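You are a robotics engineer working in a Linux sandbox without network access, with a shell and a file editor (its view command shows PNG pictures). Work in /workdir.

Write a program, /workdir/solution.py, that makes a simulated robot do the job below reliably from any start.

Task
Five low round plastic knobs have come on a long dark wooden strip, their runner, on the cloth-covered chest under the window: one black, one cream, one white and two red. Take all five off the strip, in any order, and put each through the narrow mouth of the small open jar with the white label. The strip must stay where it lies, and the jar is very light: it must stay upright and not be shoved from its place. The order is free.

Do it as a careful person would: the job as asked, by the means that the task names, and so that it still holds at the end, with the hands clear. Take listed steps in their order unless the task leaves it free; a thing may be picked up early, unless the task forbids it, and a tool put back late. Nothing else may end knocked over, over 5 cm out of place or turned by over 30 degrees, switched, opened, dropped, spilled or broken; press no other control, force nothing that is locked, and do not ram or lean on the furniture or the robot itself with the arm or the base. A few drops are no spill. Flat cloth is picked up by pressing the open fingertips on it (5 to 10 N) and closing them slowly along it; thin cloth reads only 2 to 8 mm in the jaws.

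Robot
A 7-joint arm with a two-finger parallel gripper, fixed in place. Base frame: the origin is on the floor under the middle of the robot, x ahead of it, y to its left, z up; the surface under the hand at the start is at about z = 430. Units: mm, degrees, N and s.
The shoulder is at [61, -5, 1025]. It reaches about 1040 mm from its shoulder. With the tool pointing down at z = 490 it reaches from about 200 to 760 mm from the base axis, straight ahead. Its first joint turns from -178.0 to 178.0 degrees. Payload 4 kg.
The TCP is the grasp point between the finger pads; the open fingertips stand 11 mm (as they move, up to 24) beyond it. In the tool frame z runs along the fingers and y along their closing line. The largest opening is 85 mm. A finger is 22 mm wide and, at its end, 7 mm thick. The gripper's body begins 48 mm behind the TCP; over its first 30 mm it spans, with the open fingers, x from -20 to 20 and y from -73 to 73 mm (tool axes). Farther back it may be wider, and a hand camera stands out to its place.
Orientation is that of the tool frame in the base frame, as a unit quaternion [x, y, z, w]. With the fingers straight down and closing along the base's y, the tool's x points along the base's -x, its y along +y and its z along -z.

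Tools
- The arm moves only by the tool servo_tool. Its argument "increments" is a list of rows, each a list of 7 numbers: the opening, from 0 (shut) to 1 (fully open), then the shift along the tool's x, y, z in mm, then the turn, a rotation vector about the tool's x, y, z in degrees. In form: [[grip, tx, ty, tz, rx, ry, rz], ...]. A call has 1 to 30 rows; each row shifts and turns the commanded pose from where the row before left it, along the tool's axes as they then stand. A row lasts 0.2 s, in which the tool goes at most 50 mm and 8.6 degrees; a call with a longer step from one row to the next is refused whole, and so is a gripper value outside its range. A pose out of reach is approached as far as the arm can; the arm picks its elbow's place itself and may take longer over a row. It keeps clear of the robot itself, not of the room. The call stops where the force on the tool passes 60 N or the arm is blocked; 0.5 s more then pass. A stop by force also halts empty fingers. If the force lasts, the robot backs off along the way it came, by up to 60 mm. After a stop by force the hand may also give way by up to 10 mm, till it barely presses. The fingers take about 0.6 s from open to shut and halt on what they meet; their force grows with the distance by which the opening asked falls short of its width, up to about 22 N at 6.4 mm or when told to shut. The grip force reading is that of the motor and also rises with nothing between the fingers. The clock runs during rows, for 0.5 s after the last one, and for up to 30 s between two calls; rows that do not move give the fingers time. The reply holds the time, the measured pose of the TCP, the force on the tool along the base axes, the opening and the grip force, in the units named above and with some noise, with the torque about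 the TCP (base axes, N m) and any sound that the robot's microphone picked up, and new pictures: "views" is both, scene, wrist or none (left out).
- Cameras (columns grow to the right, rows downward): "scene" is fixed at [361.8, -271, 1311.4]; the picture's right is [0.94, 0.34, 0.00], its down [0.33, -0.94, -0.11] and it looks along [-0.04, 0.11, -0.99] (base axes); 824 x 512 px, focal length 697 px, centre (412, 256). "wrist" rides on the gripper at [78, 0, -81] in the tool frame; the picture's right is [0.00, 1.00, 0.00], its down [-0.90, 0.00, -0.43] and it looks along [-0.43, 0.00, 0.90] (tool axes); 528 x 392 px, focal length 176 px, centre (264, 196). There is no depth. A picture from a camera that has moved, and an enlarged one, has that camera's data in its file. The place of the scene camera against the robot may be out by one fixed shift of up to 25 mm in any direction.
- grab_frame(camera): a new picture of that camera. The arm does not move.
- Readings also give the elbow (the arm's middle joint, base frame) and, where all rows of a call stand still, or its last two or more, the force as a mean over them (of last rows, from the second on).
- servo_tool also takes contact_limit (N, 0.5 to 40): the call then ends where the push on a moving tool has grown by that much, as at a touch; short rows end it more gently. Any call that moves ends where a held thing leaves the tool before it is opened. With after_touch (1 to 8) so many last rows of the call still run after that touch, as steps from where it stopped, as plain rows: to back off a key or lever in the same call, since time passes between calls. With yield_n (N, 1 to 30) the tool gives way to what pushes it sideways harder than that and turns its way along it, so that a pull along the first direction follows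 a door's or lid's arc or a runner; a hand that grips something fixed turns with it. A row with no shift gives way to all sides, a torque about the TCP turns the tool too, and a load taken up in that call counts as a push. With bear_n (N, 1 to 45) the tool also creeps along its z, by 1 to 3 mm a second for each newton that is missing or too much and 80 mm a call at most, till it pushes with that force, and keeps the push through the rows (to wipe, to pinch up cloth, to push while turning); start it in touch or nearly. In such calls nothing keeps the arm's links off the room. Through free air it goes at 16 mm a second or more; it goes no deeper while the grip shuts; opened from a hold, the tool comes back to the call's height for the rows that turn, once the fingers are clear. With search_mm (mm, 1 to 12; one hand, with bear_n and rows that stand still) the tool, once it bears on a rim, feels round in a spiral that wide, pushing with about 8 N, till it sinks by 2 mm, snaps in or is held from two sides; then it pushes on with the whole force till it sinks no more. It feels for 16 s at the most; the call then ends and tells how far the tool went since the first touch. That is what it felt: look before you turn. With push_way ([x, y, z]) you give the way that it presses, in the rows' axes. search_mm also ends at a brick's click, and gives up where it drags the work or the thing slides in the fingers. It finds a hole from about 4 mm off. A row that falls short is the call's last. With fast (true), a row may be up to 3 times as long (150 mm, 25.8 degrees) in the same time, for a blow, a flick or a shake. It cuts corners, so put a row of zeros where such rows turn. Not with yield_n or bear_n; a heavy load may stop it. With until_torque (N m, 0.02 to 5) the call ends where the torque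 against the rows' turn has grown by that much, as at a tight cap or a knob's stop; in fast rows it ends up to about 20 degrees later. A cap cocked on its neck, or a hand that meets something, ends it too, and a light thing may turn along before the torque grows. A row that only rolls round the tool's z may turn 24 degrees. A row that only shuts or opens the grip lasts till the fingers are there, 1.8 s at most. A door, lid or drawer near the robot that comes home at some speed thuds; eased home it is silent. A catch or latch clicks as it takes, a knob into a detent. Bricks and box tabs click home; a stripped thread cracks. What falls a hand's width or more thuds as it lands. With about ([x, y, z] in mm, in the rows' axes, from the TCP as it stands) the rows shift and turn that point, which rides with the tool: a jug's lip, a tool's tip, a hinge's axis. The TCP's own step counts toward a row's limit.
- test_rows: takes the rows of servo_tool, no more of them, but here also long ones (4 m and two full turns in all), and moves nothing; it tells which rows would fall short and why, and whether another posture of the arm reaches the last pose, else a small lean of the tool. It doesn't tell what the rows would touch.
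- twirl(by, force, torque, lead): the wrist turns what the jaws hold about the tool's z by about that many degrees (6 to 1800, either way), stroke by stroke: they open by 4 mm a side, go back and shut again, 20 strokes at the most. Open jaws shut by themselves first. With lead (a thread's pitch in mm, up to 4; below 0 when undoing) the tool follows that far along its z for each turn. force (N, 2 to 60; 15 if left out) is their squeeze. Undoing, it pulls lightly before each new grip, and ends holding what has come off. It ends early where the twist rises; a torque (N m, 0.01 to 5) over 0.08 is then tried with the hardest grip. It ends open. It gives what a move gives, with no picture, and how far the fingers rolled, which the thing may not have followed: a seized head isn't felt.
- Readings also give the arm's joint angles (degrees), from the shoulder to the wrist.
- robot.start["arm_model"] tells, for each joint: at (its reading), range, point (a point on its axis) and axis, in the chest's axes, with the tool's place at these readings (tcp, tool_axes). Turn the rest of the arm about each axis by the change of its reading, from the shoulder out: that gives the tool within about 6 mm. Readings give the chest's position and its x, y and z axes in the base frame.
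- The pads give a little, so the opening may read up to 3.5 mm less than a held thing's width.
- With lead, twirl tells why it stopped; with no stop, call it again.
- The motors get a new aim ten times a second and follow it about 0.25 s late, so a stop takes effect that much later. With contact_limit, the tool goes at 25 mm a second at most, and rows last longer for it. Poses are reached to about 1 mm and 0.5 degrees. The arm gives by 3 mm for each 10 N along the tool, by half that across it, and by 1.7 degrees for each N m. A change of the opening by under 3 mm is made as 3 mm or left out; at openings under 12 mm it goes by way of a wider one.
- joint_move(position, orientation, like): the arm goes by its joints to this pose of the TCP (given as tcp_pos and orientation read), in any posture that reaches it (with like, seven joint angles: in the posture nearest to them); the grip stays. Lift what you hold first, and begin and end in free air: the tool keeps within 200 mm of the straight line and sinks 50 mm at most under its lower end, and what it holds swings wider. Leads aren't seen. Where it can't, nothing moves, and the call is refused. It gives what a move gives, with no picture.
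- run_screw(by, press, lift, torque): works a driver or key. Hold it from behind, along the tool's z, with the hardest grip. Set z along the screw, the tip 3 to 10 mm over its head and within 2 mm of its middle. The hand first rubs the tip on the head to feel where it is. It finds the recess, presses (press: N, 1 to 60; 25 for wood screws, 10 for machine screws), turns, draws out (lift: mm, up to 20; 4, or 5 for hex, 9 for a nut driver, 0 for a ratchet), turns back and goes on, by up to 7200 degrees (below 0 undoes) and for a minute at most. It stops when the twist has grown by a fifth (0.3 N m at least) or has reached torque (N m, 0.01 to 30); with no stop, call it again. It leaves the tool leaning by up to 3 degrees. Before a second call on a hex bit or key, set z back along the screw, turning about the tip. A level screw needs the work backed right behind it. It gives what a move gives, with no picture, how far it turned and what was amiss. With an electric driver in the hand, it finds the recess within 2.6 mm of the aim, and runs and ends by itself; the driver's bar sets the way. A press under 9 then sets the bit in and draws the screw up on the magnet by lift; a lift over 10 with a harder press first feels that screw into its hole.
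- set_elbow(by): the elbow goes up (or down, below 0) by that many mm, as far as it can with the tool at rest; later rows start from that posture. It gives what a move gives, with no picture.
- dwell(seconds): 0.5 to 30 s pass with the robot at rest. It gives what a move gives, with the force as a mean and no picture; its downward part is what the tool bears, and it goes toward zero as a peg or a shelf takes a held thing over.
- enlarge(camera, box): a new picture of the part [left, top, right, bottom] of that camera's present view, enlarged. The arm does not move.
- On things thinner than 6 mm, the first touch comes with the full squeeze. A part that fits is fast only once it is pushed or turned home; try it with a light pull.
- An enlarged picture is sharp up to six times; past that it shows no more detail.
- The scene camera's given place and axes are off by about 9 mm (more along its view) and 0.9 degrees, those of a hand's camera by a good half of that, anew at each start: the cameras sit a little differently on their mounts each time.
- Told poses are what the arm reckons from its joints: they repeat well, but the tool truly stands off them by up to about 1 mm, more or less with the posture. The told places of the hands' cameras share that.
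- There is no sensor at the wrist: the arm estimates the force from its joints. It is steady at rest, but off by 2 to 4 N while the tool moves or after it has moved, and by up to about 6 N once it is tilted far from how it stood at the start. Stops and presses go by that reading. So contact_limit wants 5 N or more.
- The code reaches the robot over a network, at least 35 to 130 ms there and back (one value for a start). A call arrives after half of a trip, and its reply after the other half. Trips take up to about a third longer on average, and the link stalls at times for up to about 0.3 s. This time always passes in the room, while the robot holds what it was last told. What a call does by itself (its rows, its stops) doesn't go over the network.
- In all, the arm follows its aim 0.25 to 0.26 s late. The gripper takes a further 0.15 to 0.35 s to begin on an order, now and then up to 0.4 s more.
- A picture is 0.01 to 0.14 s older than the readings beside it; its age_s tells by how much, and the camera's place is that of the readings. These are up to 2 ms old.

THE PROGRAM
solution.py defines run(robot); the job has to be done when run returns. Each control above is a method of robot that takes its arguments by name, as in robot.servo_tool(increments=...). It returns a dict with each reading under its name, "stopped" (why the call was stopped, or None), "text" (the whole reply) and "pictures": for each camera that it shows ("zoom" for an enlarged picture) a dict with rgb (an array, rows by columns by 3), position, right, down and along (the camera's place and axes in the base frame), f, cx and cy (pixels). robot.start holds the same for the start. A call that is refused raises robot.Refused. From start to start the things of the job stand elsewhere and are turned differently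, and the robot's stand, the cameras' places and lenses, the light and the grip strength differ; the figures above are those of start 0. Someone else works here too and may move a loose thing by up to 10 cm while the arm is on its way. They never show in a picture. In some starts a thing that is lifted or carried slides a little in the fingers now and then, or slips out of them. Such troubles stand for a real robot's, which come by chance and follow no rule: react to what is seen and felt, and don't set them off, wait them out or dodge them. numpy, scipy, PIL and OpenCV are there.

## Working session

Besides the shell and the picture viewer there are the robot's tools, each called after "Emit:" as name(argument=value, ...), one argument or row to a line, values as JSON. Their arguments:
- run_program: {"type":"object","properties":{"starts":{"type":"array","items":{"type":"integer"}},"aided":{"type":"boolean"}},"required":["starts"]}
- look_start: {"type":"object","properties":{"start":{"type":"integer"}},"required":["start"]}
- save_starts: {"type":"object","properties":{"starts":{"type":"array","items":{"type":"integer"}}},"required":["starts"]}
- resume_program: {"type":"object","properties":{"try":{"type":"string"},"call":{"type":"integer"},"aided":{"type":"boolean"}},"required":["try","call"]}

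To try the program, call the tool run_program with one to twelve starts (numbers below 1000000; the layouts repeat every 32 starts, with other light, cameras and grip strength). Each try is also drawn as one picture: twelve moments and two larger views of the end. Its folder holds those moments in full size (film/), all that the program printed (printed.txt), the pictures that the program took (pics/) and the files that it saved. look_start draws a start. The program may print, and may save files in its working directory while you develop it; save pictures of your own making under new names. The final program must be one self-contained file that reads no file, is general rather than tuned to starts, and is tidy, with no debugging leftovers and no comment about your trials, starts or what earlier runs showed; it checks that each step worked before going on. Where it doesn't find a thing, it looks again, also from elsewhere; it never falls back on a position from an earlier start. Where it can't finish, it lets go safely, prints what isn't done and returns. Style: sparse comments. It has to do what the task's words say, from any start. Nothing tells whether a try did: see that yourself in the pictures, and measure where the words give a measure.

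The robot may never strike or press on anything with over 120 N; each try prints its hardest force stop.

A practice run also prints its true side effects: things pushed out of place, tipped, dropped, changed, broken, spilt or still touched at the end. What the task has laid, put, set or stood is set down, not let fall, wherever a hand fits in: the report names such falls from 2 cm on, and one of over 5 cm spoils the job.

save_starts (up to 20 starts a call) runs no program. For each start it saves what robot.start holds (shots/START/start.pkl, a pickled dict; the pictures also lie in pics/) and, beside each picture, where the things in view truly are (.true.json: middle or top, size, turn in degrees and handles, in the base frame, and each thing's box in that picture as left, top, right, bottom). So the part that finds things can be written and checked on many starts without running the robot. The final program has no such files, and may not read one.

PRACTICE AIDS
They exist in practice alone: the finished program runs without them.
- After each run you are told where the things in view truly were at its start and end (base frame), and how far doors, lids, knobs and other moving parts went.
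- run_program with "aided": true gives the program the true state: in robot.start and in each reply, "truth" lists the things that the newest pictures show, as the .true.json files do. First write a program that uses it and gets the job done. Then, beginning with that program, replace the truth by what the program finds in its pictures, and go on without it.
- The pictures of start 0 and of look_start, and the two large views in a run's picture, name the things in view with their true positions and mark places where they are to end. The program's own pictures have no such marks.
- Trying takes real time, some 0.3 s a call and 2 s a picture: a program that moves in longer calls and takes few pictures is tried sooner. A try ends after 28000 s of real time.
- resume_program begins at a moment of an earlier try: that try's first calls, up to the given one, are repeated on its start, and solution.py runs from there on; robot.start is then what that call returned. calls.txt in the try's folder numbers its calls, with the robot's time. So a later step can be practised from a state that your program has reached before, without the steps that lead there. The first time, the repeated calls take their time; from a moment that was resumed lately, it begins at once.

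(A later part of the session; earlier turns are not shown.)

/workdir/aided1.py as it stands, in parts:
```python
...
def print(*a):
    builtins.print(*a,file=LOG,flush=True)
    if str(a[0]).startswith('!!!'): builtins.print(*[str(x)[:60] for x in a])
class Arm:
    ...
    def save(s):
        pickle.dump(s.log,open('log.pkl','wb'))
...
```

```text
truly, at the end (base frame, mm): spare knob middle [532.0, -268.0, 449.0], turned -101.0 degrees; small jar middle [517.0, -273.0, 473.0], turned -134.0 degrees; spare knob middle [522.0, -287.0, 458.0], turned 68.0 degrees; spare knob middle [520.0, -285.0, 442.0], turned 79.0 degrees; spare knob middle [518.0, -260.0, 441.0], turned -51.0 degrees; spare knob middle [511.0, -261.0, 456.0], turned -86.0 degrees; dry fingerboard middle [470.0, -159.0, 436.0], turned -135.0 degrees; effects board down footswitch middle [508.0, -421.0, 510.0], slid to -0.0 (shut 0.0, open 3.0); manuscript book middle [750.0, -168.0, 743.0], turned -116.0 degrees; music stand middle [799.0, -192.0, 692.0], turned -116.0 degrees; mouse mat middle [711.0, -139.0, 440.0], turned -118.0 degrees; coiled string middle [618.0, -341.0, 433.0], turned -135.0 degrees; effects board up footswitch middle [424.0, -464.0, 510.0], slid to -0.0 (shut 0.0, open 3.0); small jar lid middle [601.0, -418.0, 439.0], turned -134.0 degrees; computer mouse middle [762.0, -165.0, 452.0], turned -100.0 degrees; laptop space bar middle [320.0, -468.0, 743.0], slid to -0.0 (shut 0.0, open 2.0)
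truly, parts that move: laptop space bar slides from 0 (shut) to 2 (open) mm: -0 at the start, -0 to -0 on the way, -0 at the end; laptop record key slides from 0 (shut) to 2 (open) mm: -0 at the start, -0 to -0 on the way, -0 at the end; laptop enter key slides from 0 (shut) to 2 (open) mm: -0 at the start, -0 to -0 on the way, -0 at the end; laptop lid turns from 0 (shut) to 136 (open) degrees: 134.1 at the start, 134.1 to 134.1 on the way, 134.1 at the end; effects board down footswitch slides from 0 (shut) to 3 (open) mm: -0 at the start, -0 to -0 on the way, -0 at the end; effects board level knob turns from 0 (shut) to 300 (open) degrees: 150 at the start, 150 to 150 on the way, 150 at the end; effects board tone knob turns from 0 (shut) to 300 (open) degrees: 150 at the start, 150 to 150 on the way, 150 at the end; effects board up footswitch slides from 0 (shut) to 3 (open) mm: -0 at the start, -0 to -0 on the way, -0 at the end
All five knobs are in the jar.

start 126: the program ran to its end; ended at 173 s after 100 calls; force stops 0; side effects: none; picture: runs/017_start126/film.png
truly, at the start (base frame, mm): spare knob middle [538.0, -91.0, 449.0], turned -45.0 degrees; small jar middle [517.0, -272.0, 473.0], turned -134.0 degrees; spare knob middle [504.0, -125.0, 449.0], turned -45.0 degrees; spare knob middle [470.0, -159.0, 449.0], turned -45.0 degrees; spare knob middle [436.0, -193.0, 449.0], turned -45.0 degrees; spare knob middle [402.0, -227.0, 449.0], turned -45.0 degrees; manuscript book middle [750.0, -168.0, 743.0], turned -116.0 degrees; laptop middle [300.0, -514.0, 743.0], turned -153.0 degrees; effects board down footswitch middle [508.0, -421.0, 510.0], slid to -0.0 (shut 0.0, open 3.0); music stand middle [799.0, -192.0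, 692.0], turned -116.0 degrees; effects cable middle [529.0, -544.0, 567.0]; dry fingerboard middle [470.0, -159.0, 436.0], turned -135.0 degrees; effects board drive knob middle [574.0, -510.0, 521.0], turned to 150.0 degrees (shut 0.0, open 300.0); effects board tone knob middle [545.0, -520.0, 520.0], turned to 150.0 degrees (shut 0.0, open 300.0); effects board level knob middle [520.0, -537.0, 521.0], turned to 150.0 degrees (shut 0.0, open 300.0); coiled string middle [619.0, -340.0, 432.0], turned -135.0 degrees
truly, at the end (base frame, mm): spare knob middle [505.0, -262.0, 461.0], turned -54.0 degrees; small jar middle [517.0, -273.0, 473.0], turned -134.0 degrees; spare knob middle [519.0, -275.0, 452.0], turned -32.0 degrees; dry fingerboard middle [470.0, -159.0, 436.0], turned -135.0 degrees; effects board down footswitch middle [508.0, -421.0, 510.0], slid to -0.0 (shut 0.0, open 3.0); manuscript book middle [750.0, -168.0, 743.0], turned -116.0 degrees; music stand middle [799.0, -192.0, 692.0], turned -116.0 degrees; mouse mat middle [711.0, -139.0, 440.0], turned -118.0 degrees; coiled string middle [618.0, -341.0, 433.0], turned -135.0 degrees; effects board up footswitch middle [424.0, -464.0, 510.0], slid to -0.0 (shut 0.0, open 3.0); small jar lid middle [601.0, -418.0, 439.0], turned -134.0 degrees; computer mouse middle [762.0, -165.0, 452.0], turned -100.0 degrees; effects board drive knob middle [574.0, -510.0, 521.0], turned to 150.0 degrees (shut 0.0, open 300.0); effects board tone knob middle [545.0, -520.0, 520.0], turned to 150.0 degrees (shut 0.0, open 300.0); effects cable middle [529.0, -544.0, 567.0]; effects board level knob middle [520.0, -537.0, 521.0], turned to 150.0 degrees (shut 0.0, open 300.0)
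truly, parts that move: effects board down footswitch slides from 0 (shut) to 3 (open) mm: -0 at the start, -0 to -0 on the way, -0 at the end; effects board drive knob turns from 0 (shut) to 300 (open) degrees: 150 at the start, 150 to 150 on the way, 150 at the end; effects board tone knob turns from 0 (shut) to 300 (open) degrees: 150 at the start, 150 to 150 on the way, 150 at the end; effects board level knob turns from 0 (shut) to 300 (open) degrees: 150 at the start, 150 to 150 on the way, 150 at the end; effects board up footswitch slides from 0 (shut) to 3 (open) mm: -0 at the start, -0 to -0 on the way, -0 at the end
All five knobs are in the jar.

start 127: the program ran to its end; ended at 167 s after 100 calls; force stops 0; side effects: none; picture: runs/017_start127/film.png
truly, at the start (base frame, mm): spare knob middle [538.0, -91.0, 449.0], turned -45.0 degrees; small jar middle [517.0, -273.0, 473.0], turned -134.0 degrees; spare knob middle [504.0, -125.0, 449.0], turned -45.0 degrees; spare knob middle [470.0, -159.0, 449.0], turned -45.0 degrees; spare knob middle [436.0, -193.0, 449.0], turned -45.0 degrees; spare knob middle [402.0, -227.0, 449.0], turned -45.0 degrees; manuscript book middle [750.0, -168.0, 743.0], turned -116.0 degrees; laptop space bar middle [320.0, -468.0, 743.0], slid to -0.0 (shut 0.0, open 2.0); music stand middle [799.0, -192.0, 692.0], turned -116.0 degrees; effects board down footswitch middle [508.0, -421.0, 510.0], slid to -0.0 (shut 0.0, open 3.0); laptop middle [300.0, -514.0, 743.0], turned -153.0 degrees; dry fingerboard middle [470.0, -159.0, 436.0], turned -135.0 degrees; effects board up footswitch middle [424.0, -464.0, 510.0], slid to -0.0 (shut 0.0, open 3.0); effects cable middle [529.0, -544.0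, 567.0]; coiled string middle [619.0, -340.0, 432.0], turned -135.0 degrees; mouse mat middle [711.0, -139.0, 440.0], turned -118.0 degrees
truly, at the end (base frame, mm): spare knob middle [518.0, -273.0, 480.0], turned -42.0 degrees; small jar middle [517.0, -272.0, 473.0], turned -134.0 degrees; spare knob middle [518.0, -272.0, 465.0], turned -44.0 degrees; dry fingerboard middle [470.0, -159.0, 436.0], turned -135.0 degrees; manuscript book middle [750.0, -168.0, 743.0], turned -116.0 degrees; music stand middle [799.0, -192.0, 692.0], turned -116.0 degrees; mouse mat middle [711.0, -139.0, 440.0], turned -118.0 degrees; coiled string middle [618.0, -341.0, 433.0], turned -135.0 degrees; effects board up footswitch middle [424.0, -464.0, 510.0], slid to -0.0 (shut 0.0, open 3.0); small jar lid middle [601.0, -418.0, 439.0], turned -134.0 degrees; computer mouse middle [762.0, -165.0, 452.0], turned -100.0 degrees; laptop space bar middle [320.0, -468.0, 743.0], slid to -0.0 (shut 0.0, open 2.0); effects board drive knob middle [574.0, -510.0, 521.0], turned to 150.0 degrees (shut 0.0, open 300.0); effects cable middle [529.0, -544.0, 567.0]; tape measure middle [714.0, -422.0, 447.0], turned -115.0 degrees; effects board rhythm footswitch middle [339.0, -507.0, 510.0], slid to -0.0 (shut 0.0, open 3.0)
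truly, parts that move: laptop space bar slides from 0 (shut) to 2 (open) mm: -0 at the start, -0 to -0 on the way, -0 at the end; effects board down footswitch slides from 0 (shut) to 3 (open) mm: -0 at the start, -0 to -0 on the way, -0 at the end; effects board up footswitch slides from 0 (shut) to 3 (open) mm: -0 at the start, -0 to -0 on the way, -0 at the end; effects board drive knob turns from 0 (shut) to 300 (open) degrees: 150 at the start, 150 to 150 on the way, 150 at the end; effects board tone knob turns from 0 (shut) to 300 (open) degrees: 150 at the start, 150 to 150 on the way, 150 at the end; effects board level knob turns from 0 (shut) to 300 (open) degrees: 150 at the start, 150 to 150 on the way, 150 at the end; effects board rate knob turns from 0 (shut) to 300 (open) degrees: 150 at the start, 150 to 150 on the way, 150 at the end; effects board rhythm footswitch slides from 0 (shut) to 3 (open) mm: -0 at the start, -0 to -0 on the way, -0 at the end
All five knobs are in the jar.

start 128: the program ran to its end; ended at 183 s after 100 calls; force stops 0; side effects: none; picture: runs/017_start128/film.png
truly, at the start (base frame, mm): spare knob middle [503.0, -126.0, 449.0], turned -45.0 degrees; small jar middle [481.0, -308.0, 473.0], turned -134.0 degrees; spare knob middle [469.0, -160.0, 449.0], turned -45.0 degrees; spare knob middle [435.0, -194.0, 449.0], turned -45.0 degrees; spare knob middle [401.0, -228.0, 449.0], turned -45.0 degrees; spare knob middle [367.0, -262.0, 449.0], turned -45.0 degrees; laptop space bar middle [285.0, -504.0, 743.0], slid to -0.0 (shut 0.0, open 2.0); laptop middle [265.0, -549.0, 743.0], turned -153.0 degrees; laptop enter key middle [177.0, -608.0, 758.0], slid to -0.0 (shut 0.0, open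 2.0); laptop lid middle [346.0, -712.0, 916.0], turned to 134.1 degrees (shut 0.0, open 136.0); laptop stand middle [278.0, -615.0, 602.0], turned -153.0 degrees; effects cable middle [494.0, -580.0, 567.0]; interface cable middle [82.0, -705.0, 652.0]; effects board down footswitch middle [473.0, -456.0, 510.0], slid to -0.0 (shut 0.0, open 3.0); effects board middle [316.0, -621.0, 500.0], turned -153.0 degrees; effects board tone knob middle [510.0, -555.0, 520.0], turned to 150.0 degrees (shut 0.0, open 300.0)
truly, at the end (base frame, mm): spare knob middle [478.0, -309.0, 456.0], turned -36.0 degrees; small jar middle [481.0, -308.0, 473.0], turned -134.0 degrees; spare knob middle [492.0, -319.0, 446.0], turned 114.0 degrees; spare knob middle [472.0, -317.0, 441.0], turned -64.0 degrees; dry fingerboard middle [435.0, -194.0, 436.0], turned -135.0 degrees; effects board down footswitch middle [473.0, -456.0, 510.0], slid to -0.0 (shut 0.0, open 3.0); manuscript book middle [715.0, -204.0, 743.0], turned -116.0 degrees; music stand middle [763.0, -227.0, 692.0], turned -116.0 degrees; mouse mat middle [676.0, -174.0, 440.0], turned -118.0 degrees; coiled string middle [583.0, -376.0, 433.0], turned -135.0 degrees; effects board up footswitch middle [388.0, -500.0, 510.0], slid to -0.0 (shut 0.0, open 3.0); small jar lid middle [566.0, -453.0, 439.0], turned -134.0 degrees; computer mouse middle [726.0, -200.0, 452.0], turned -100.0 degrees; laptop space bar middle [285.0, -504.0, 743.0], slid to -0.0 (shut 0.0, open 2.0); effects board drive knob middle [538.0, -545.0, 521.0], turned to 150.0 degrees (shut 0.0, open 300.0); effects board tone knob middle [510.0, -555.0, 520.0], turned to 150.0 degrees (shut 0.0, open 300.0)
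truly, parts that move: laptop space bar slides from 0 (shut) to 2 (open) mm: -0 at the start, -0 to -0 on the way, -0 at the end; laptop enter key slides from 0 (shut) to 2 (open) mm: -0 at the start, -0 to -0 on the way, -0 at the end; laptop lid turns from 0 (shut) to 136 (open) degrees: 134.1 at the start, 134.1 to 134.1 on the way, 134.1 at the end; effects board down footswitch slides from 0 (shut) to 3 (open) mm: -0 at the start, -0 to -0 on the way, -0 at the end; effects board tone knob turns from 0 (shut) to 300 (open) degrees: 150 at the start, 150 to 150 on the way, 150 at the end; effects board drive knob turns from 0 (shut) to 300 (open) degrees: 150 at the start, 150 to 150 on the way, 150 at the end; effects board up footswitch slides from 0 (shut) to 3 (open) mm: -0 at the start, -0 to -0 on the way, -0 at the end
All five knobs are in the jar.

start 129: the program ran to its end; ended at 188 s after 106 calls; force stops 0; side effects: none; picture: runs/017_start129/film.png
truly, at the start (base frame, mm): spare knob middle [467.0, -162.0, 449.0], turned -45.0 degrees; small jar middle [446.0, -343.0, 473.0], turned -134.0 degrees; spare knob middle [433.0, -196.0, 449.0], turned -45.0 degrees; spare knob middle [400.0, -230.0, 449.0], turned -45.0 degrees; spare knob middle [366.0, -264.0, 449.0], turned -45.0 degrees; spare knob middle [332.0, -298.0, 449.0], turned -45.0 degrees; manuscript book middle [680.0, -239.0, 743.0], turned -116.0 degrees; music stand middle [728.0, -263.0, 692.0], turned -116.0 degrees; hygrometer middle [724.0, 2.0, 496.0], turned -127.0 degrees; mouse mat middle [640.0, -209.0, 440.0], turned -118.0 degrees; computer mouse middle [691.0, -235.0, 452.0], turned -100.0 degrees; dry fingerboard middle [400.0,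 -230.0, 436.0], turned -135.0 degrees; green amp master knob middle [723.0, 282.0, 542.0], turned to 90.0 degrees (shut 0.0, open 300.0)
truly, at the end (base frame, mm): spare knob middle [440.0, -351.0, 460.0], turned -48.0 degrees; small jar middle [446.0, -343.0, 473.0], turned -134.0 degrees; spare knob middle [459.0, -342.0, 448.0], turned -66.0 degrees; dry fingerboard middle [400.0, -230.0, 436.0], turned -135.0 degrees; effects board down footswitch middle [438.0, -492.0, 510.0], slid to -0.0 (shut 0.0, open 3.0); manuscript book middle [680.0, -239.0, 743.0], turned -116.0 degrees; music stand middle [728.0, -263.0, 692.0], turned -116.0 degrees; mouse mat middle [640.0, -209.0, 440.0], turned -118.0 degrees; coiled string middle [548.0, -411.0, 433.0], turned -135.0 degrees; effects board up footswitch middle [353.0, -535.0, 510.0], slid to -0.0 (shut 0.0, open 3.0); small jar lid middle [531.0, -488.0, 439.0], turned -134.0 degrees; computer mouse middle [691.0, -235.0, 452.0], turned -100.0 degrees; laptop space bar middle [249.0, -539.0, 743.0], slid to -0.0 (shut 0.0, open 2.0); effects board drive knob middle [503.0, -580.0, 521.0], turned to 150.0 degrees (shut 0.0, open 300.0); effects board tone knob middle [474.0, -590.0, 520.0], turned to 150.0 degrees (shut 0.0, open 300.0); laptop record key middle [299.0, -575.0, 761.0], slid to -0.0 (shut 0.0, open 2.0)
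truly, parts that move: green amp master knob turns from 0 (shut) to 300 (open) degrees: 90 at the start, 90 to 90 on the way, 90 at the end; laptop space bar slides from 0 (shut) to 2 (open) mm: -0 at the start, -0 to -0 on the way, -0 at the end; laptop record key slides from 0 (shut) to 2 (open) mm: -0 at the start, -0 to -0 on the way, -0 at the end; effects board down footswitch slides from 0 (shut) to 3 (open) mm: -0 at the start, -0 to -0 on the way, -0 at the end; effects board drive knob turns from 0 (shut) to 300 (open) degrees: 150 at the start, 150 to 150 on the way, 150 at the end; effects board tone knob turns from 0 (shut) to 300 (open) degrees: 150 at the start, 150 to 150 on the way, 150 at the end; effects board level knob turns from 0 (shut) to 300 (open) degrees: 150 at the start, 150 to 150 on the way, 150 at the end; effects board up footswitch slides from 0 (shut) to 3 (open) mm: -0 at the start, -0 to -0 on the way, -0 at the end
All five knobs are in the jar.

start 130: the program ran to its end; ended at 181 s after 107 calls; force stops 0; side effects: none; picture: runs/017_start130/film.png
truly, at the start (base frame, mm): spare knob middle [503.0, -197.0, 449.0], turned -45.0 degrees; small jar middle [481.0, -379.0, 473.0], turned -134.0 degrees; spare knob middle [469.0, -231.0, 449.0], turned -45.0 degrees; spare knob middle [435.0, -265.0, 449.0], turned -45.0 degrees; spare knob middle [401.0, -299.0, 449.0], turned -45.0 degrees; spare knob middle [367.0, -333.0, 449.0], turned -45.0 degrees; manuscript book middle [715.0, -274.0, 743.0], turned -116.0 degrees; dry fingerboard middle [435.0, -265.0, 436.0], turned -135.0 degrees; music stand middle [763.0, -298.0, 692.0], turned -116.0 degrees; effects board down footswitch middle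 [473.0, -527.0, 510.0], slid to -0.0 (shut 0.0, open 3.0); laptop space bar middle [285.0, -575.0, 743.0], slid to -0.0 (shut 0.0, open 2.0); laptop record key middle [334.0, -610.0, 761.0], slid to -0.0 (shut 0.0, open 2.0); effects board up footswitch middle [388.0, -570.0, 510.0], slid to -0.0 (shut 0.0, open 3.0); mouse mat middle [676.0, -245.0, 440.0], turned -118.0 degrees; coiled string middle [583.0, -446.0, 432.0], turned -135.0 degrees; laptop middle [265.0, -620.0, 743.0], turned -153.0 degrees
truly, at the end (base frame, mm): spare knob middle [480.0, -364.0, 457.0], turned -36.0 degrees; small jar middle [481.0, -379.0, 473.0], turned -134.0 degrees; spare knob middle [475.0, -392.0, 443.0], turned -21.0 degrees; spare knob middle [495.0, -384.0, 448.0], turned -57.0 degrees; dry fingerboard middle [435.0, -265.0, 436.0], turned -135.0 degrees; effects board down footswitch middle [473.0, -527.0, 510.0], slid to -0.0 (shut 0.0, open 3.0); manuscript book middle [715.0, -275.0, 743.0], turned -116.0 degrees; music stand middle [763.0, -298.0, 692.0], turned -116.0 degrees; mouse mat middle [676.0, -245.0, 440.0], turned -118.0 degrees; coiled string middle [583.0, -447.0, 433.0], turned -135.0 degrees; effects board up footswitch middle [388.0, -570.0, 510.0], slid to -0.0 (shut 0.0, open 3.0); small jar lid middle [566.0, -524.0, 439.0], turned -134.0 degrees; computer mouse middle [726.0, -271.0, 452.0], turned -100.0 degrees; laptop space bar middle [285.0, -574.0, 743.0], slid to -0.0 (shut 0.0, open 2.0); effects board drive knob middle [538.0, -616.0, 521.0], turned to 150.0 degrees (shut 0.0, open 300.0); laptop record key middle [334.0, -610.0, 761.0], slid to -0.0 (shut 0.0, open 2.0)
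truly, parts that move: effects board down footswitch slides from 0 (shut) to 3 (open) mm: -0 at the start, -0 to -0 on the way, -0 at the end; laptop space bar slides from 0 (shut) to 2 (open) mm: -0 at the start, -0 to -0 on the way, -0 at the end; laptop record key slides from 0 (shut) to 2 (open) mm: -0 at the start, -0 to -0 on the way, -0 at the end; effects board up footswitch slides from 0 (shut) to 3 (open) mm: -0 at the start, -0 to -0 on the way, -0 at the end; effects board drive knob turns from 0 (shut) to 300 (open) degrees: 150 at the start, 150 to 150 on the way, 150 at the end; effects board rhythm footswitch slides from 0 (shut) to 3 (open) mm: -0 at the start, -0 to -0 on the way, -0 at the end; effects board tone knob turns from 0 (shut) to 300 (open) degrees: 150 at the start, 150 to 150 on the way, 150 at the end; effects board level knob turns from 0 (shut) to 300 (open) degrees: 150 at the start, 150 to 150 on the way, 150 at the end
All five knobs are in the jar.

start 131: the program ran to its end; ended at 180 s after 100 calls; force stops 0; side effects: none; picture: runs/017_start131/film.png
truly, at the start (base frame, mm): spare knob middle [538.0, -162.0, 449.0], turned -45.0 degrees; small jar middle [517.0, -343.0, 473.0], turned -134.0 degrees; spare knob middle [504.0, -196.0, 449.0], turned -45.0 degrees; spare knob middle [470.0, -230.0, 449.0], turned -45.0 degrees; spare knob middle [436.0, -264.0, 449.0], turned -45.0 degrees; spare knob middle [402.0, -298.0, 449.0], turned -45.0 degrees; laptop enter key middle [213.0, -643.0, 758.0], slid to -0.0 (shut 0.0, open 2.0); laptop space bar middle [320.0, -539.0, 743.0], slid to -0.0 (shut 0.0, open 2.0); laptop middle [300.0, -584.0, 743.0], turned -153.0 degrees; laptop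 record key middle [370.0, -575.0, 761.0], slid to -0.0 (shut 0.0, open 2.0); interface cable middle [117.0, -740.0, 652.0]; laptop stand middle [313.0, -650.0, 602.0], turned -153.0 degrees; effects board expression pedal middle [157.0, -743.0, 539.0], turned to -6.0 degrees (shut -8.0, open 8.0); effects board middle [351.0, -657.0, 500.0], turned -153.0 degrees; padded sleeve middle [343.0, -641.0, 449.0], turned -153.0 degrees; effects board down footswitch middle [508.0, -492.0, 510.0], slid to -0.0 (shut 0.0, open 3.0)
truly, at the end (base frame, mm): spare knob middle [520.0, -340.0, 458.0], turned -23.0 degrees; small jar middle [517.0, -343.0, 473.0], turned -134.0 degrees; spare knob middle [501.0, -339.0, 448.0], turned -25.0 degrees; spare knob middle [528.0, -348.0, 441.0], turned -40.0 degrees; spare knob middle [507.0, -354.0, 443.0], turned -72.0 degrees; dry fingerboard middle [470.0, -230.0, 436.0], turned -135.0 degrees; effects board down footswitch middle [508.0, -492.0, 510.0], slid to -0.0 (shut 0.0, open 3.0); manuscript book middle [750.0, -239.0, 743.0], turned -116.0 degrees; music stand middle [799.0, -263.0, 692.0], turned -116.0 degrees; mouse mat middle [711.0, -209.0, 440.0], turned -118.0 degrees; coiled string middle [619.0, -411.0, 433.0], turned -135.0 degrees; effects board up footswitch middle [424.0, -535.0, 510.0], slid to -0.0 (shut 0.0, open 3.0); small jar lid middle [601.0, -488.0, 439.0], turned -134.0 degrees; computer mouse middle [762.0, -235.0, 452.0], turned -100.0 degrees; laptop space bar middle [320.0, -539.0, 743.0], slid to -0.0 (shut 0.0, open 2.0); effects board drive knob middle [574.0, -580.0, 521.0], turned to 150.0 degrees (shut 0.0, open 300.0)
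truly, parts that move: laptop enter key slides from 0 (shut) to 2 (open) mm: -0 at the start, -0 to -0 on the way, -0 at the end; laptop space bar slides from 0 (shut) to 2 (open) mm: -0 at the start, -0 to -0 on the way, -0 at the end; laptop record key slides from 0 (shut) to 2 (open) mm: -0 at the start, -0 to -0 on the way, -0 at the end; effects board expression pedal turns from -8 (shut) to 8 (open) degrees: -6 at the start, -6 to -6 on the way, -6 at the end; effects board down footswitch slides from 0 (shut) to 3 (open) mm: -0 at the start, -0 to -0 on the way, -0 at the end; effects board drive knob turns from 0 (shut) to 300 (open) degrees: 150 at the start, 150 to 150 on the way, 150 at the end; effects board tone knob turns from 0 (shut) to 300 (open) degrees: 150 at the start, 150 to 150 on the way, 150 at the end; effects board up footswitch slides from 0 (shut) to 3 (open) mm: -0 at the start, -0 to -0 on the way, -0 at the end
All five knobs are in the jar.

start 132: the program ran to its end; ended at 174 s after 101 calls; force stops 0; side effects: none; picture: runs/017_start132/film.png
truly, at the start (base frame, mm): spare knob middle [538.0, -91.0, 449.0], turned -45.0 degrees; small jar middle [517.0, -273.0, 473.0], turned -134.0 degrees; spare knob middle [504.0, -125.0, 449.0], turned -45.0 degrees; spare knob middle [470.0, -159.0, 449.0], turned -45.0 degrees; spare knob middle [436.0, -193.0, 449.0], turned -45.0 degrees; spare knob middle [402.0, -227.0, 449.0], turned -45.0 degrees; laptop space bar middle [320.0, -468.0, 743.0], slid to -0.0 (shut 0.0, open 2.0); laptop record key middle [370.0, -504.0, 761.0], slid to -0.0 (shut 0.0, open 2.0); laptop middle [300.0, -514.0, 743.0], turned -153.0 degrees; effects board down footswitch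 middle [508.0, -421.0, 510.0], slid to -0.0 (shut 0.0, open 3.0); laptop stand middle [313.0, -579.0, 602.0], turned -153.0 degrees; effects cable middle [529.0, -544.0, 567.0]; effects board level knob middle [520.0, -537.0, 521.0], turned to 150.0 degrees (shut 0.0, open 300.0); effects board tone knob middle [545.0, -520.0, 520.0], turned to 150.0 degrees (shut 0.0, open 300.0); effects board middle [351.0, -586.0, 500.0], turned -153.0 degrees; effects board drive knob middle [574.0, -510.0, 521.0], turned to 150.0 degrees (shut 0.0, open 300.0)
truly, at the end (base frame, mm): spare knob middle [519.0, -287.0, 448.0], turned 13.0 degrees; small jar middle [517.0, -273.0, 473.0], turned -134.0 degrees; spare knob middle [501.0, -276.0, 457.0], turned -93.0 degrees; spare knob middle [532.0, -269.0, 443.0], turned -78.0 degrees; dry fingerboard middle [470.0, -159.0, 436.0], turned -135.0 degrees; manuscript book middle [750.0, -168.0, 743.0], turned -116.0 degrees; music stand middle [799.0, -192.0, 692.0], turned -116.0 degrees; mouse mat middle [711.0, -139.0, 440.0], turned -118.0 degrees; coiled string middle [618.0, -341.0, 433.0], turned -135.0 degrees; effects board up footswitch middle [424.0, -464.0, 510.0], slid to -0.0 (shut 0.0, open 3.0); small jar lid middle [601.0, -418.0, 439.0], turned -134.0 degrees; computer mouse middle [762.0, -165.0, 452.0], turned -100.0 degrees; laptop space bar middle [320.0, -468.0, 743.0], slid to -0.0 (shut 0.0, open 2.0); effects board drive knob middle [574.0, -510.0, 521.0], turned to 150.0 degrees (shut 0.0, open 300.0); effects cable middle [529.0, -544.0, 567.0]; tape measure middle [714.0, -422.0, 447.0], turned -115.0 degrees
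truly, parts that move: laptop space bar slides from 0 (shut) to 2 (open) mm: -0 at the start, -0 to -0 on the way, -0 at the end; laptop record key slides from 0 (shut) to 2 (open) mm: -0 at the start, -0 to -0 on the way, -0 at the end; effects board down footswitch slides from 0 (shut) to 3 (open) mm: -0 at the start, -0 to -0 on the way, -0 at the end; effects board level knob turns from 0 (shut) to 300 (open) degrees: 150 at the start, 150 to 150 on the way, 150 at the end; effects board tone knob turns from 0 (shut) to 300 (open) degrees: 150 at the start, 150 to 150 on the way, 150 at the end; effects board drive knob turns from 0 (shut) to 300 (open) degrees: 150 at the start, 150 to 150 on the way, 150 at the end; effects board up footswitch slides from 0 (shut) to 3 (open) mm: -0 at the start, -0 to -0 on the way, -0 at the end
All five knobs are in the jar.

start 133: the program ran to its end; ended at 171 s after 101 calls; force stops 0; side effects: none; picture: runs/017_start133/film.png
truly, at the start (base frame, mm): spare knob middle [503.0, -126.0, 449.0], turned -45.0 degrees; small jar middle [481.0, -308.0, 473.0], turned -134.0 degrees; spare knob middle [469.0, -160.0, 449.0], turned -45.0 degrees; spare knob middle [435.0, -194.0, 449.0], turned -45.0 degrees; spare knob middle [401.0, -228.0, 449.0], turned -45.0 degrees; spare knob middle [367.0, -262.0, 449.0], turned -45.0 degrees; manuscript book middle [715.0, -204.0, 743.0], turned -116.0 degrees; music stand middle [763.0, -227.0, 692.0], turned -116.0 degrees; hygrometer middle [760.0, 37.0, 496.0], turned -127.0 degrees; dry fingerboard middle [435.0, -194.0, 436.0], turned -135.0 degrees; mouse mat middle [676.0, -174.0, 440.0], turned -118.0 degrees; computer mouse middle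 [726.0, -200.0, 452.0], turned -100.0 degrees; green amp power switch middle [748.0, 274.0, 543.0], turned to 12.0 degrees (shut -12.0, open 12.0)
truly, at the end (base frame, mm): spare knob middle [473.0, -320.0, 460.0], turned -74.0 degrees; small jar middle [481.0, -308.0, 473.0], turned -134.0 degrees; spare knob middle [483.0, -308.0, 453.0], turned -1.0 degrees; spare knob middle [495.0, -300.0, 443.0], turned -30.0 degrees; spare knob middle [479.0, -320.0, 441.0], turned -108.0 degrees; spare knob middle [473.0, -295.0, 443.0], turned 70.0 degrees; dry fingerboard middle [435.0, -194.0, 436.0], turned -135.0 degrees; effects board down footswitch middle [473.0, -456.0, 510.0], slid to -0.0 (shut 0.0, open 3.0); manuscript book middle [715.0, -204.0, 743.0], turned -116.0 degrees; music stand middle [763.0, -227.0, 692.0], turned -116.0 degrees; mouse mat middle [676.0, -174.0, 440.0], turned -118.0 degrees; coiled string middle [583.0, -376.0, 433.0], turned -135.0 degrees; effects board up footswitch middle [388.0, -500.0, 510.0], slid to -0.0 (shut 0.0, open 3.0); small jar lid middle [566.0, -453.0, 439.0], turned -134.0 degrees; computer mouse middle [726.0, -200.0, 452.0], turned -100.0 degrees; laptop space bar middle [285.0, -504.0, 743.0], slid to -0.0 (shut 0.0, open 2.0)
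truly, parts that move: green amp power switch turns from -12 (shut) to 12 (open) degrees: 12 at the start, 12 to 12 on the way, 12 at the end; laptop space bar slides from 0 (shut) to 2 (open) mm: -0 at the start, -0 to -0 on the way, -0 at the end; laptop record key slides from 0 (shut) to 2 (open) mm: -0 at the start, -0 to -0 on the way, -0 at the end; effects board down footswitch slides from 0 (shut) to 3 (open) mm: -0 at the start, -0 to -0 on the way, -0 at the end; effects board up footswitch slides from 0 (shut) to 3 (open) mm: -0 at the start, -0 to -0 on the way, -0 at the end; effects board drive knob turns from 0 (shut) to 300 (open) degrees: 150 at the start, 150 to 150 on the way, 150 at the end
All five knobs are in the jar.
```

```bash
cd /workdir && ls runs/017_start127 runs/017_start127/film runs/017_start127/pics | head -70; head -c 1500 runs/017_start122/calls.txt; echo; sed -n 20,60p runs/017_start122/calls.txt | cut -c1-200
```

```text
runs/017_start127:
calls.txt
film
film.png
pics
printed.txt
solution.py

runs/017_start127/film:
00_0s.png
01_24s.png
02_39s.png
03_53s.png
04_64s.png
05_76s.png
06_94s.png
07_106s.png
08_121s.png
09_137s.png
10_154s.png
11_167s.png

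runs/017_start127/pics:
000_scene.json
000_scene.png
000_wrist.json
000_wrist.png
004_zoom.json
004_zoom.png
007_zoom.json
007_zoom.png
009_zoom.json
009_zoom.png
011_zoom.json
011_zoom.png
014_zoom.json
014_zoom.png
018_zoom.json
018_zoom.png
030_zoom.json
030_zoom.png
039_zoom.json
039_zoom.png
043_zoom.json
043_zoom.png
052_zoom.json
052_zoom.png
060_zoom.json
060_zoom.png
064_zoom.json
064_zoom.png
073_zoom.json
073_zoom.png
081_zoom.json
081_zoom.png
085_zoom.json
085_zoom.png
093_zoom.json
093_zoom.png
101_zoom.json
101_zoom.png
105_zoom.json
105_zoom.png
113_zoom.json
113_zoom.png
121_zoom.json
121_zoom.png
1 1.9 s servo_tool
2 4.6 s servo_tool
3 10.3 s servo_tool
4 10.4 s enlarge
5 22.0 s servo_tool
6 22.1 s enlarge
7 24.5 s servo_tool
8 24.5 s enlarge
9 25.9 s servo_tool
10 26.0 s enlarge
11 30.6 s servo_tool
12 30.7 s enlarge
13 33.5 s servo_tool
14 36.7 s servo_tool
15 36.8 s enlarge
16 37.8 s servo_tool
17 39.0 s servo_tool
18 44.6 s servo_tool
19 45.5 s servo_tool
20 49.9 s servo_tool
21 51.5 s servo_tool
22 52.8 s servo_tool
23 54.4 s servo_tool
24 55.8 s servo_tool
25 55.8 s enlarge
26 56.8 s servo_tool
27 59.2 s servo_tool
28 60.6 s servo_tool
29 62.1 s servo_tool
30 63.1 s servo_tool
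31 64.8 s servo_tool
32 64.9 s enlarge
33 67.5 s servo_tool
34 70.8 s servo_tool
35 70.8 s enlarge
36 72.4 s servo_tool
37 74.0 s servo_tool
38 74.1 s enlarge
39 76.6 s servo_tool
40 79.8 s servo_tool
41 79.9 s enlarge
42 80.9 s servo_tool
43 82.8 s servo_tool
44 84.4 s servo_tool
45 85.7 s servo_tool
46 87.3 s servo_tool
47 88.9 s servo_tool
48 89.0 s enlarge
49 90.0 s servo_tool
50 92.1 s servo_tool
51 93.9 s servo_tool
52 95.5 s servo_tool
53 96.4 s servo_tool
54 98.2 s servo_tool
55 98.3 s enlarge
56 101.5 s servo_tool
57 104.8 s servo_tool
58 104.8 s enlarge
59 105.8 s servo_tool
60 107.8 s servo_tool
61 109.5 s servo_tool
62 110.9 s servo_tool
63 112.5 s servo_tool
64 113.8 s servo_tool
65 113.9 s enlarge
66 114.9 s servo_tool
67 117.2 s servo_tool
68 118.8 s servo_tool
69 120.4 s servo_tool
70 121.3 s servo_tool
71 123.1 s servo_tool
72 123.2 s enlarge
73 125.6 s servo_tool
74 128.9
20 49.9 s servo_tool
21 51.5 s servo_tool
22 52.8 s servo_tool
23 54.4 s servo_tool
24 55.8 s servo_tool
25 55.8 s enlarge
26 56.8 s servo_tool
27 59.2 s servo_tool
28 60.6 s servo_tool
29 62.1 s servo_tool
30 63.1 s servo_tool
31 64.8 s servo_tool
32 64.9 s enlarge
33 67.5 s servo_tool
34 70.8 s servo_tool
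35 70.8 s enlarge
36 72.4 s servo_tool
37 74.0 s servo_tool
38 74.1 s enlarge
39 76.6 s servo_tool
40 79.8 s servo_tool
41 79.9 s enlarge
42 80.9 s servo_tool
43 82.8 s servo_tool
44 84.4 s servo_tool
45 85.7 s servo_tool
46 87.3 s servo_tool
47 88.9 s servo_tool
48 89.0 s enlarge
49 90.0 s servo_tool
50 92.1 s servo_tool
51 93.9 s servo_tool
52 95.5 s servo_tool
53 96.4 s servo_tool
54 98.2 s servo_tool
55 98.3 s enlarge
56 101.5 s servo_tool
57 104.8 s servo_tool
58 104.8 s enlarge
59 105.8 s servo_tool
60 107.8 s servo_tool
```

View /workdir/runs/017_start127/film.png

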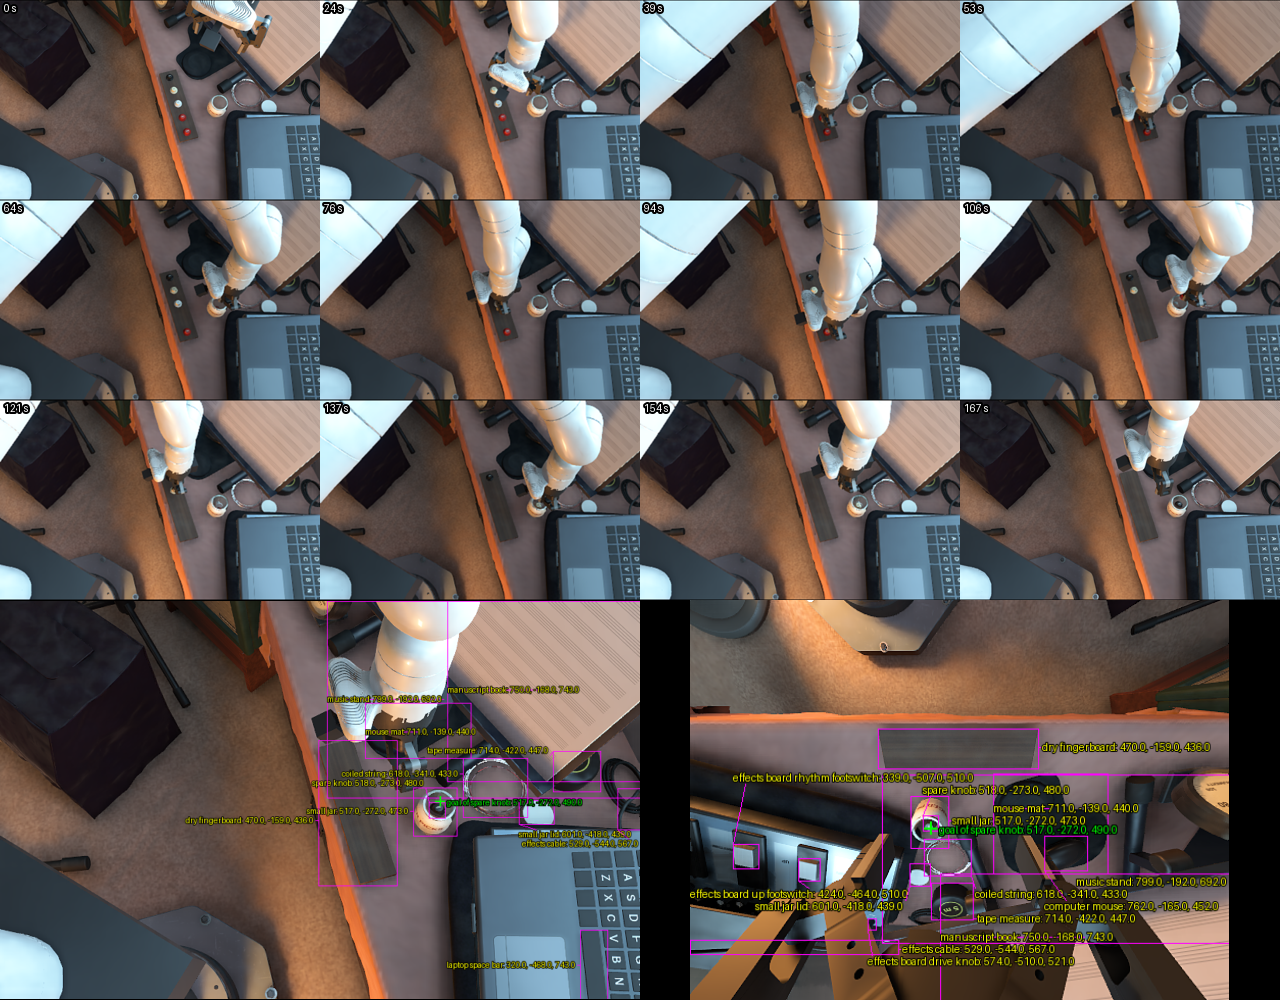

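```bash
cd /workdir && python - <<'E'
import glob
from PIL import Image, ImageDraw
ims=[]
for d in sorted(glob.glob('runs/017_*')):
    f=sorted(glob.glob(d+'/pics/*zoom.png'))[-1]
    im=Image.open(f).convert('RGB').resize((440,327)); ImageDraw.Draw(im).text((4,4),d[-3:],fill=(255,255,0)); ims.append(im)
S=Image.new('RGB',(440*4,327*3))
for i,im in enumerate(ims): S.paste(im,(440*(i%4),327*(i//4)))
S.save('ends17.png')
for d in sorted(glob.glob('runs/017_*')):
    L=[l.split()[-1] for l in open(d+'/calls.txt') if l.strip()]
    seq=''.join('E' if x=='enlarge' else 's' for x in L)
    print(d[-3:],[len(x) for x in seq.split('E')])
E
```

```text
122 [3, 1, 1, 1, 1, 2, 9, 6, 2, 2, 2, 6, 6, 2, 6, 6, 2, 6, 6, 2, 6, 6, 1]
123 [3, 1, 1, 1, 1, 2, 9, 6, 2, 6, 6, 2, 6, 6, 2, 6, 6, 2, 6, 6, 1]
124 [3, 1, 1, 1, 1, 2, 9, 6, 2, 2, 2, 6, 6, 2, 6, 6, 2, 6, 6, 2, 6, 6, 1]
125 [2, 1, 1, 1, 1, 2, 9, 6, 2, 6, 6, 2, 6, 6, 2, 6, 6, 2, 6, 6, 1]
126 [2, 1, 1, 1, 1, 2, 9, 6, 2, 6, 6, 2, 6, 6, 2, 6, 6, 2, 6, 6, 1]
127 [2, 1, 1, 1, 1, 2, 9, 6, 2, 6, 6, 2, 6, 6, 2, 6, 6, 2, 6, 6, 1]
128 [2, 1, 1, 1, 1, 2, 9, 6, 2, 6, 6, 2, 6, 6, 2, 6, 6, 2, 6, 6, 1]
129 [2, 1, 1, 1, 1, 2, 9, 6, 2, 6, 6, 2, 6, 6, 2, 2, 2, 6, 6, 2, 6, 6, 1]
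130 [3, 1, 1, 1, 1, 2, 9, 6, 2, 6, 6, 2, 2, 2, 6, 6, 2, 6, 6, 2, 6, 6, 1]
131 [2, 1, 1, 1, 1, 2, 9, 6, 2, 6, 6, 2, 6, 6, 2, 6, 6, 2, 6, 6, 1]
132 [3, 1, 1, 1, 1, 2, 9, 6, 2, 6, 6, 2, 6, 6, 2, 6, 6, 2, 6, 6, 1]
133 [3, 1, 1, 1, 1, 2, 9, 6, 2, 6, 6, 2, 6, 6, 2, 6, 6, 2, 6, 6, 1]
```

View /workdir/ends17.png

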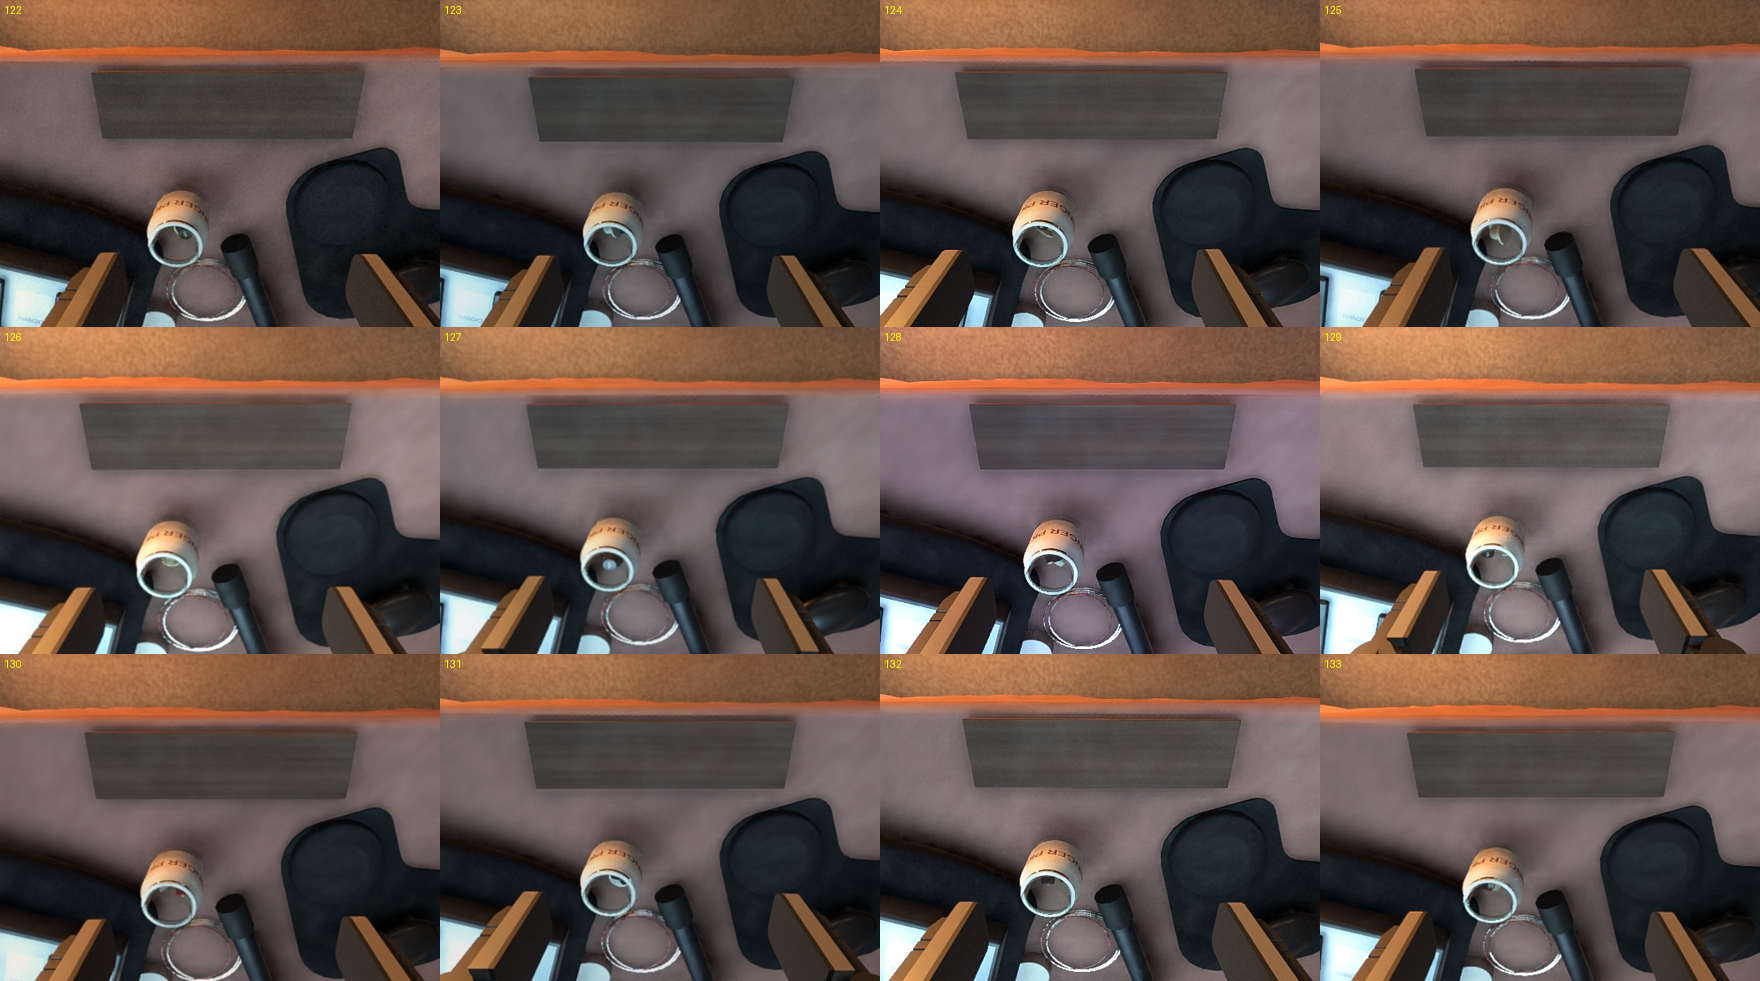

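```bash
cd /workdir && python - <<'E'
import glob
from PIL import Image, ImageDraw
rows={'122':8,'124':8,'129':14,'130':11}
S=Image.new('RGB',(440*3,327*4))
for r,(s,k) in enumerate(rows.items()):
    fs=sorted(glob.glob('runs/017_start%s/pics/*zoom.png'%s))
    for c in range(3):
        f=fs[k-1+c]
        im=Image.open(f).convert('RGB').resize((440,327)); ImageDraw.Draw(im).text((4,4),s+' '+f[-12:],fill=(255,255,0)); S.paste(im,(440*c,327*r))
S.save('extra17.png')
E
```

```text
(no output)
```

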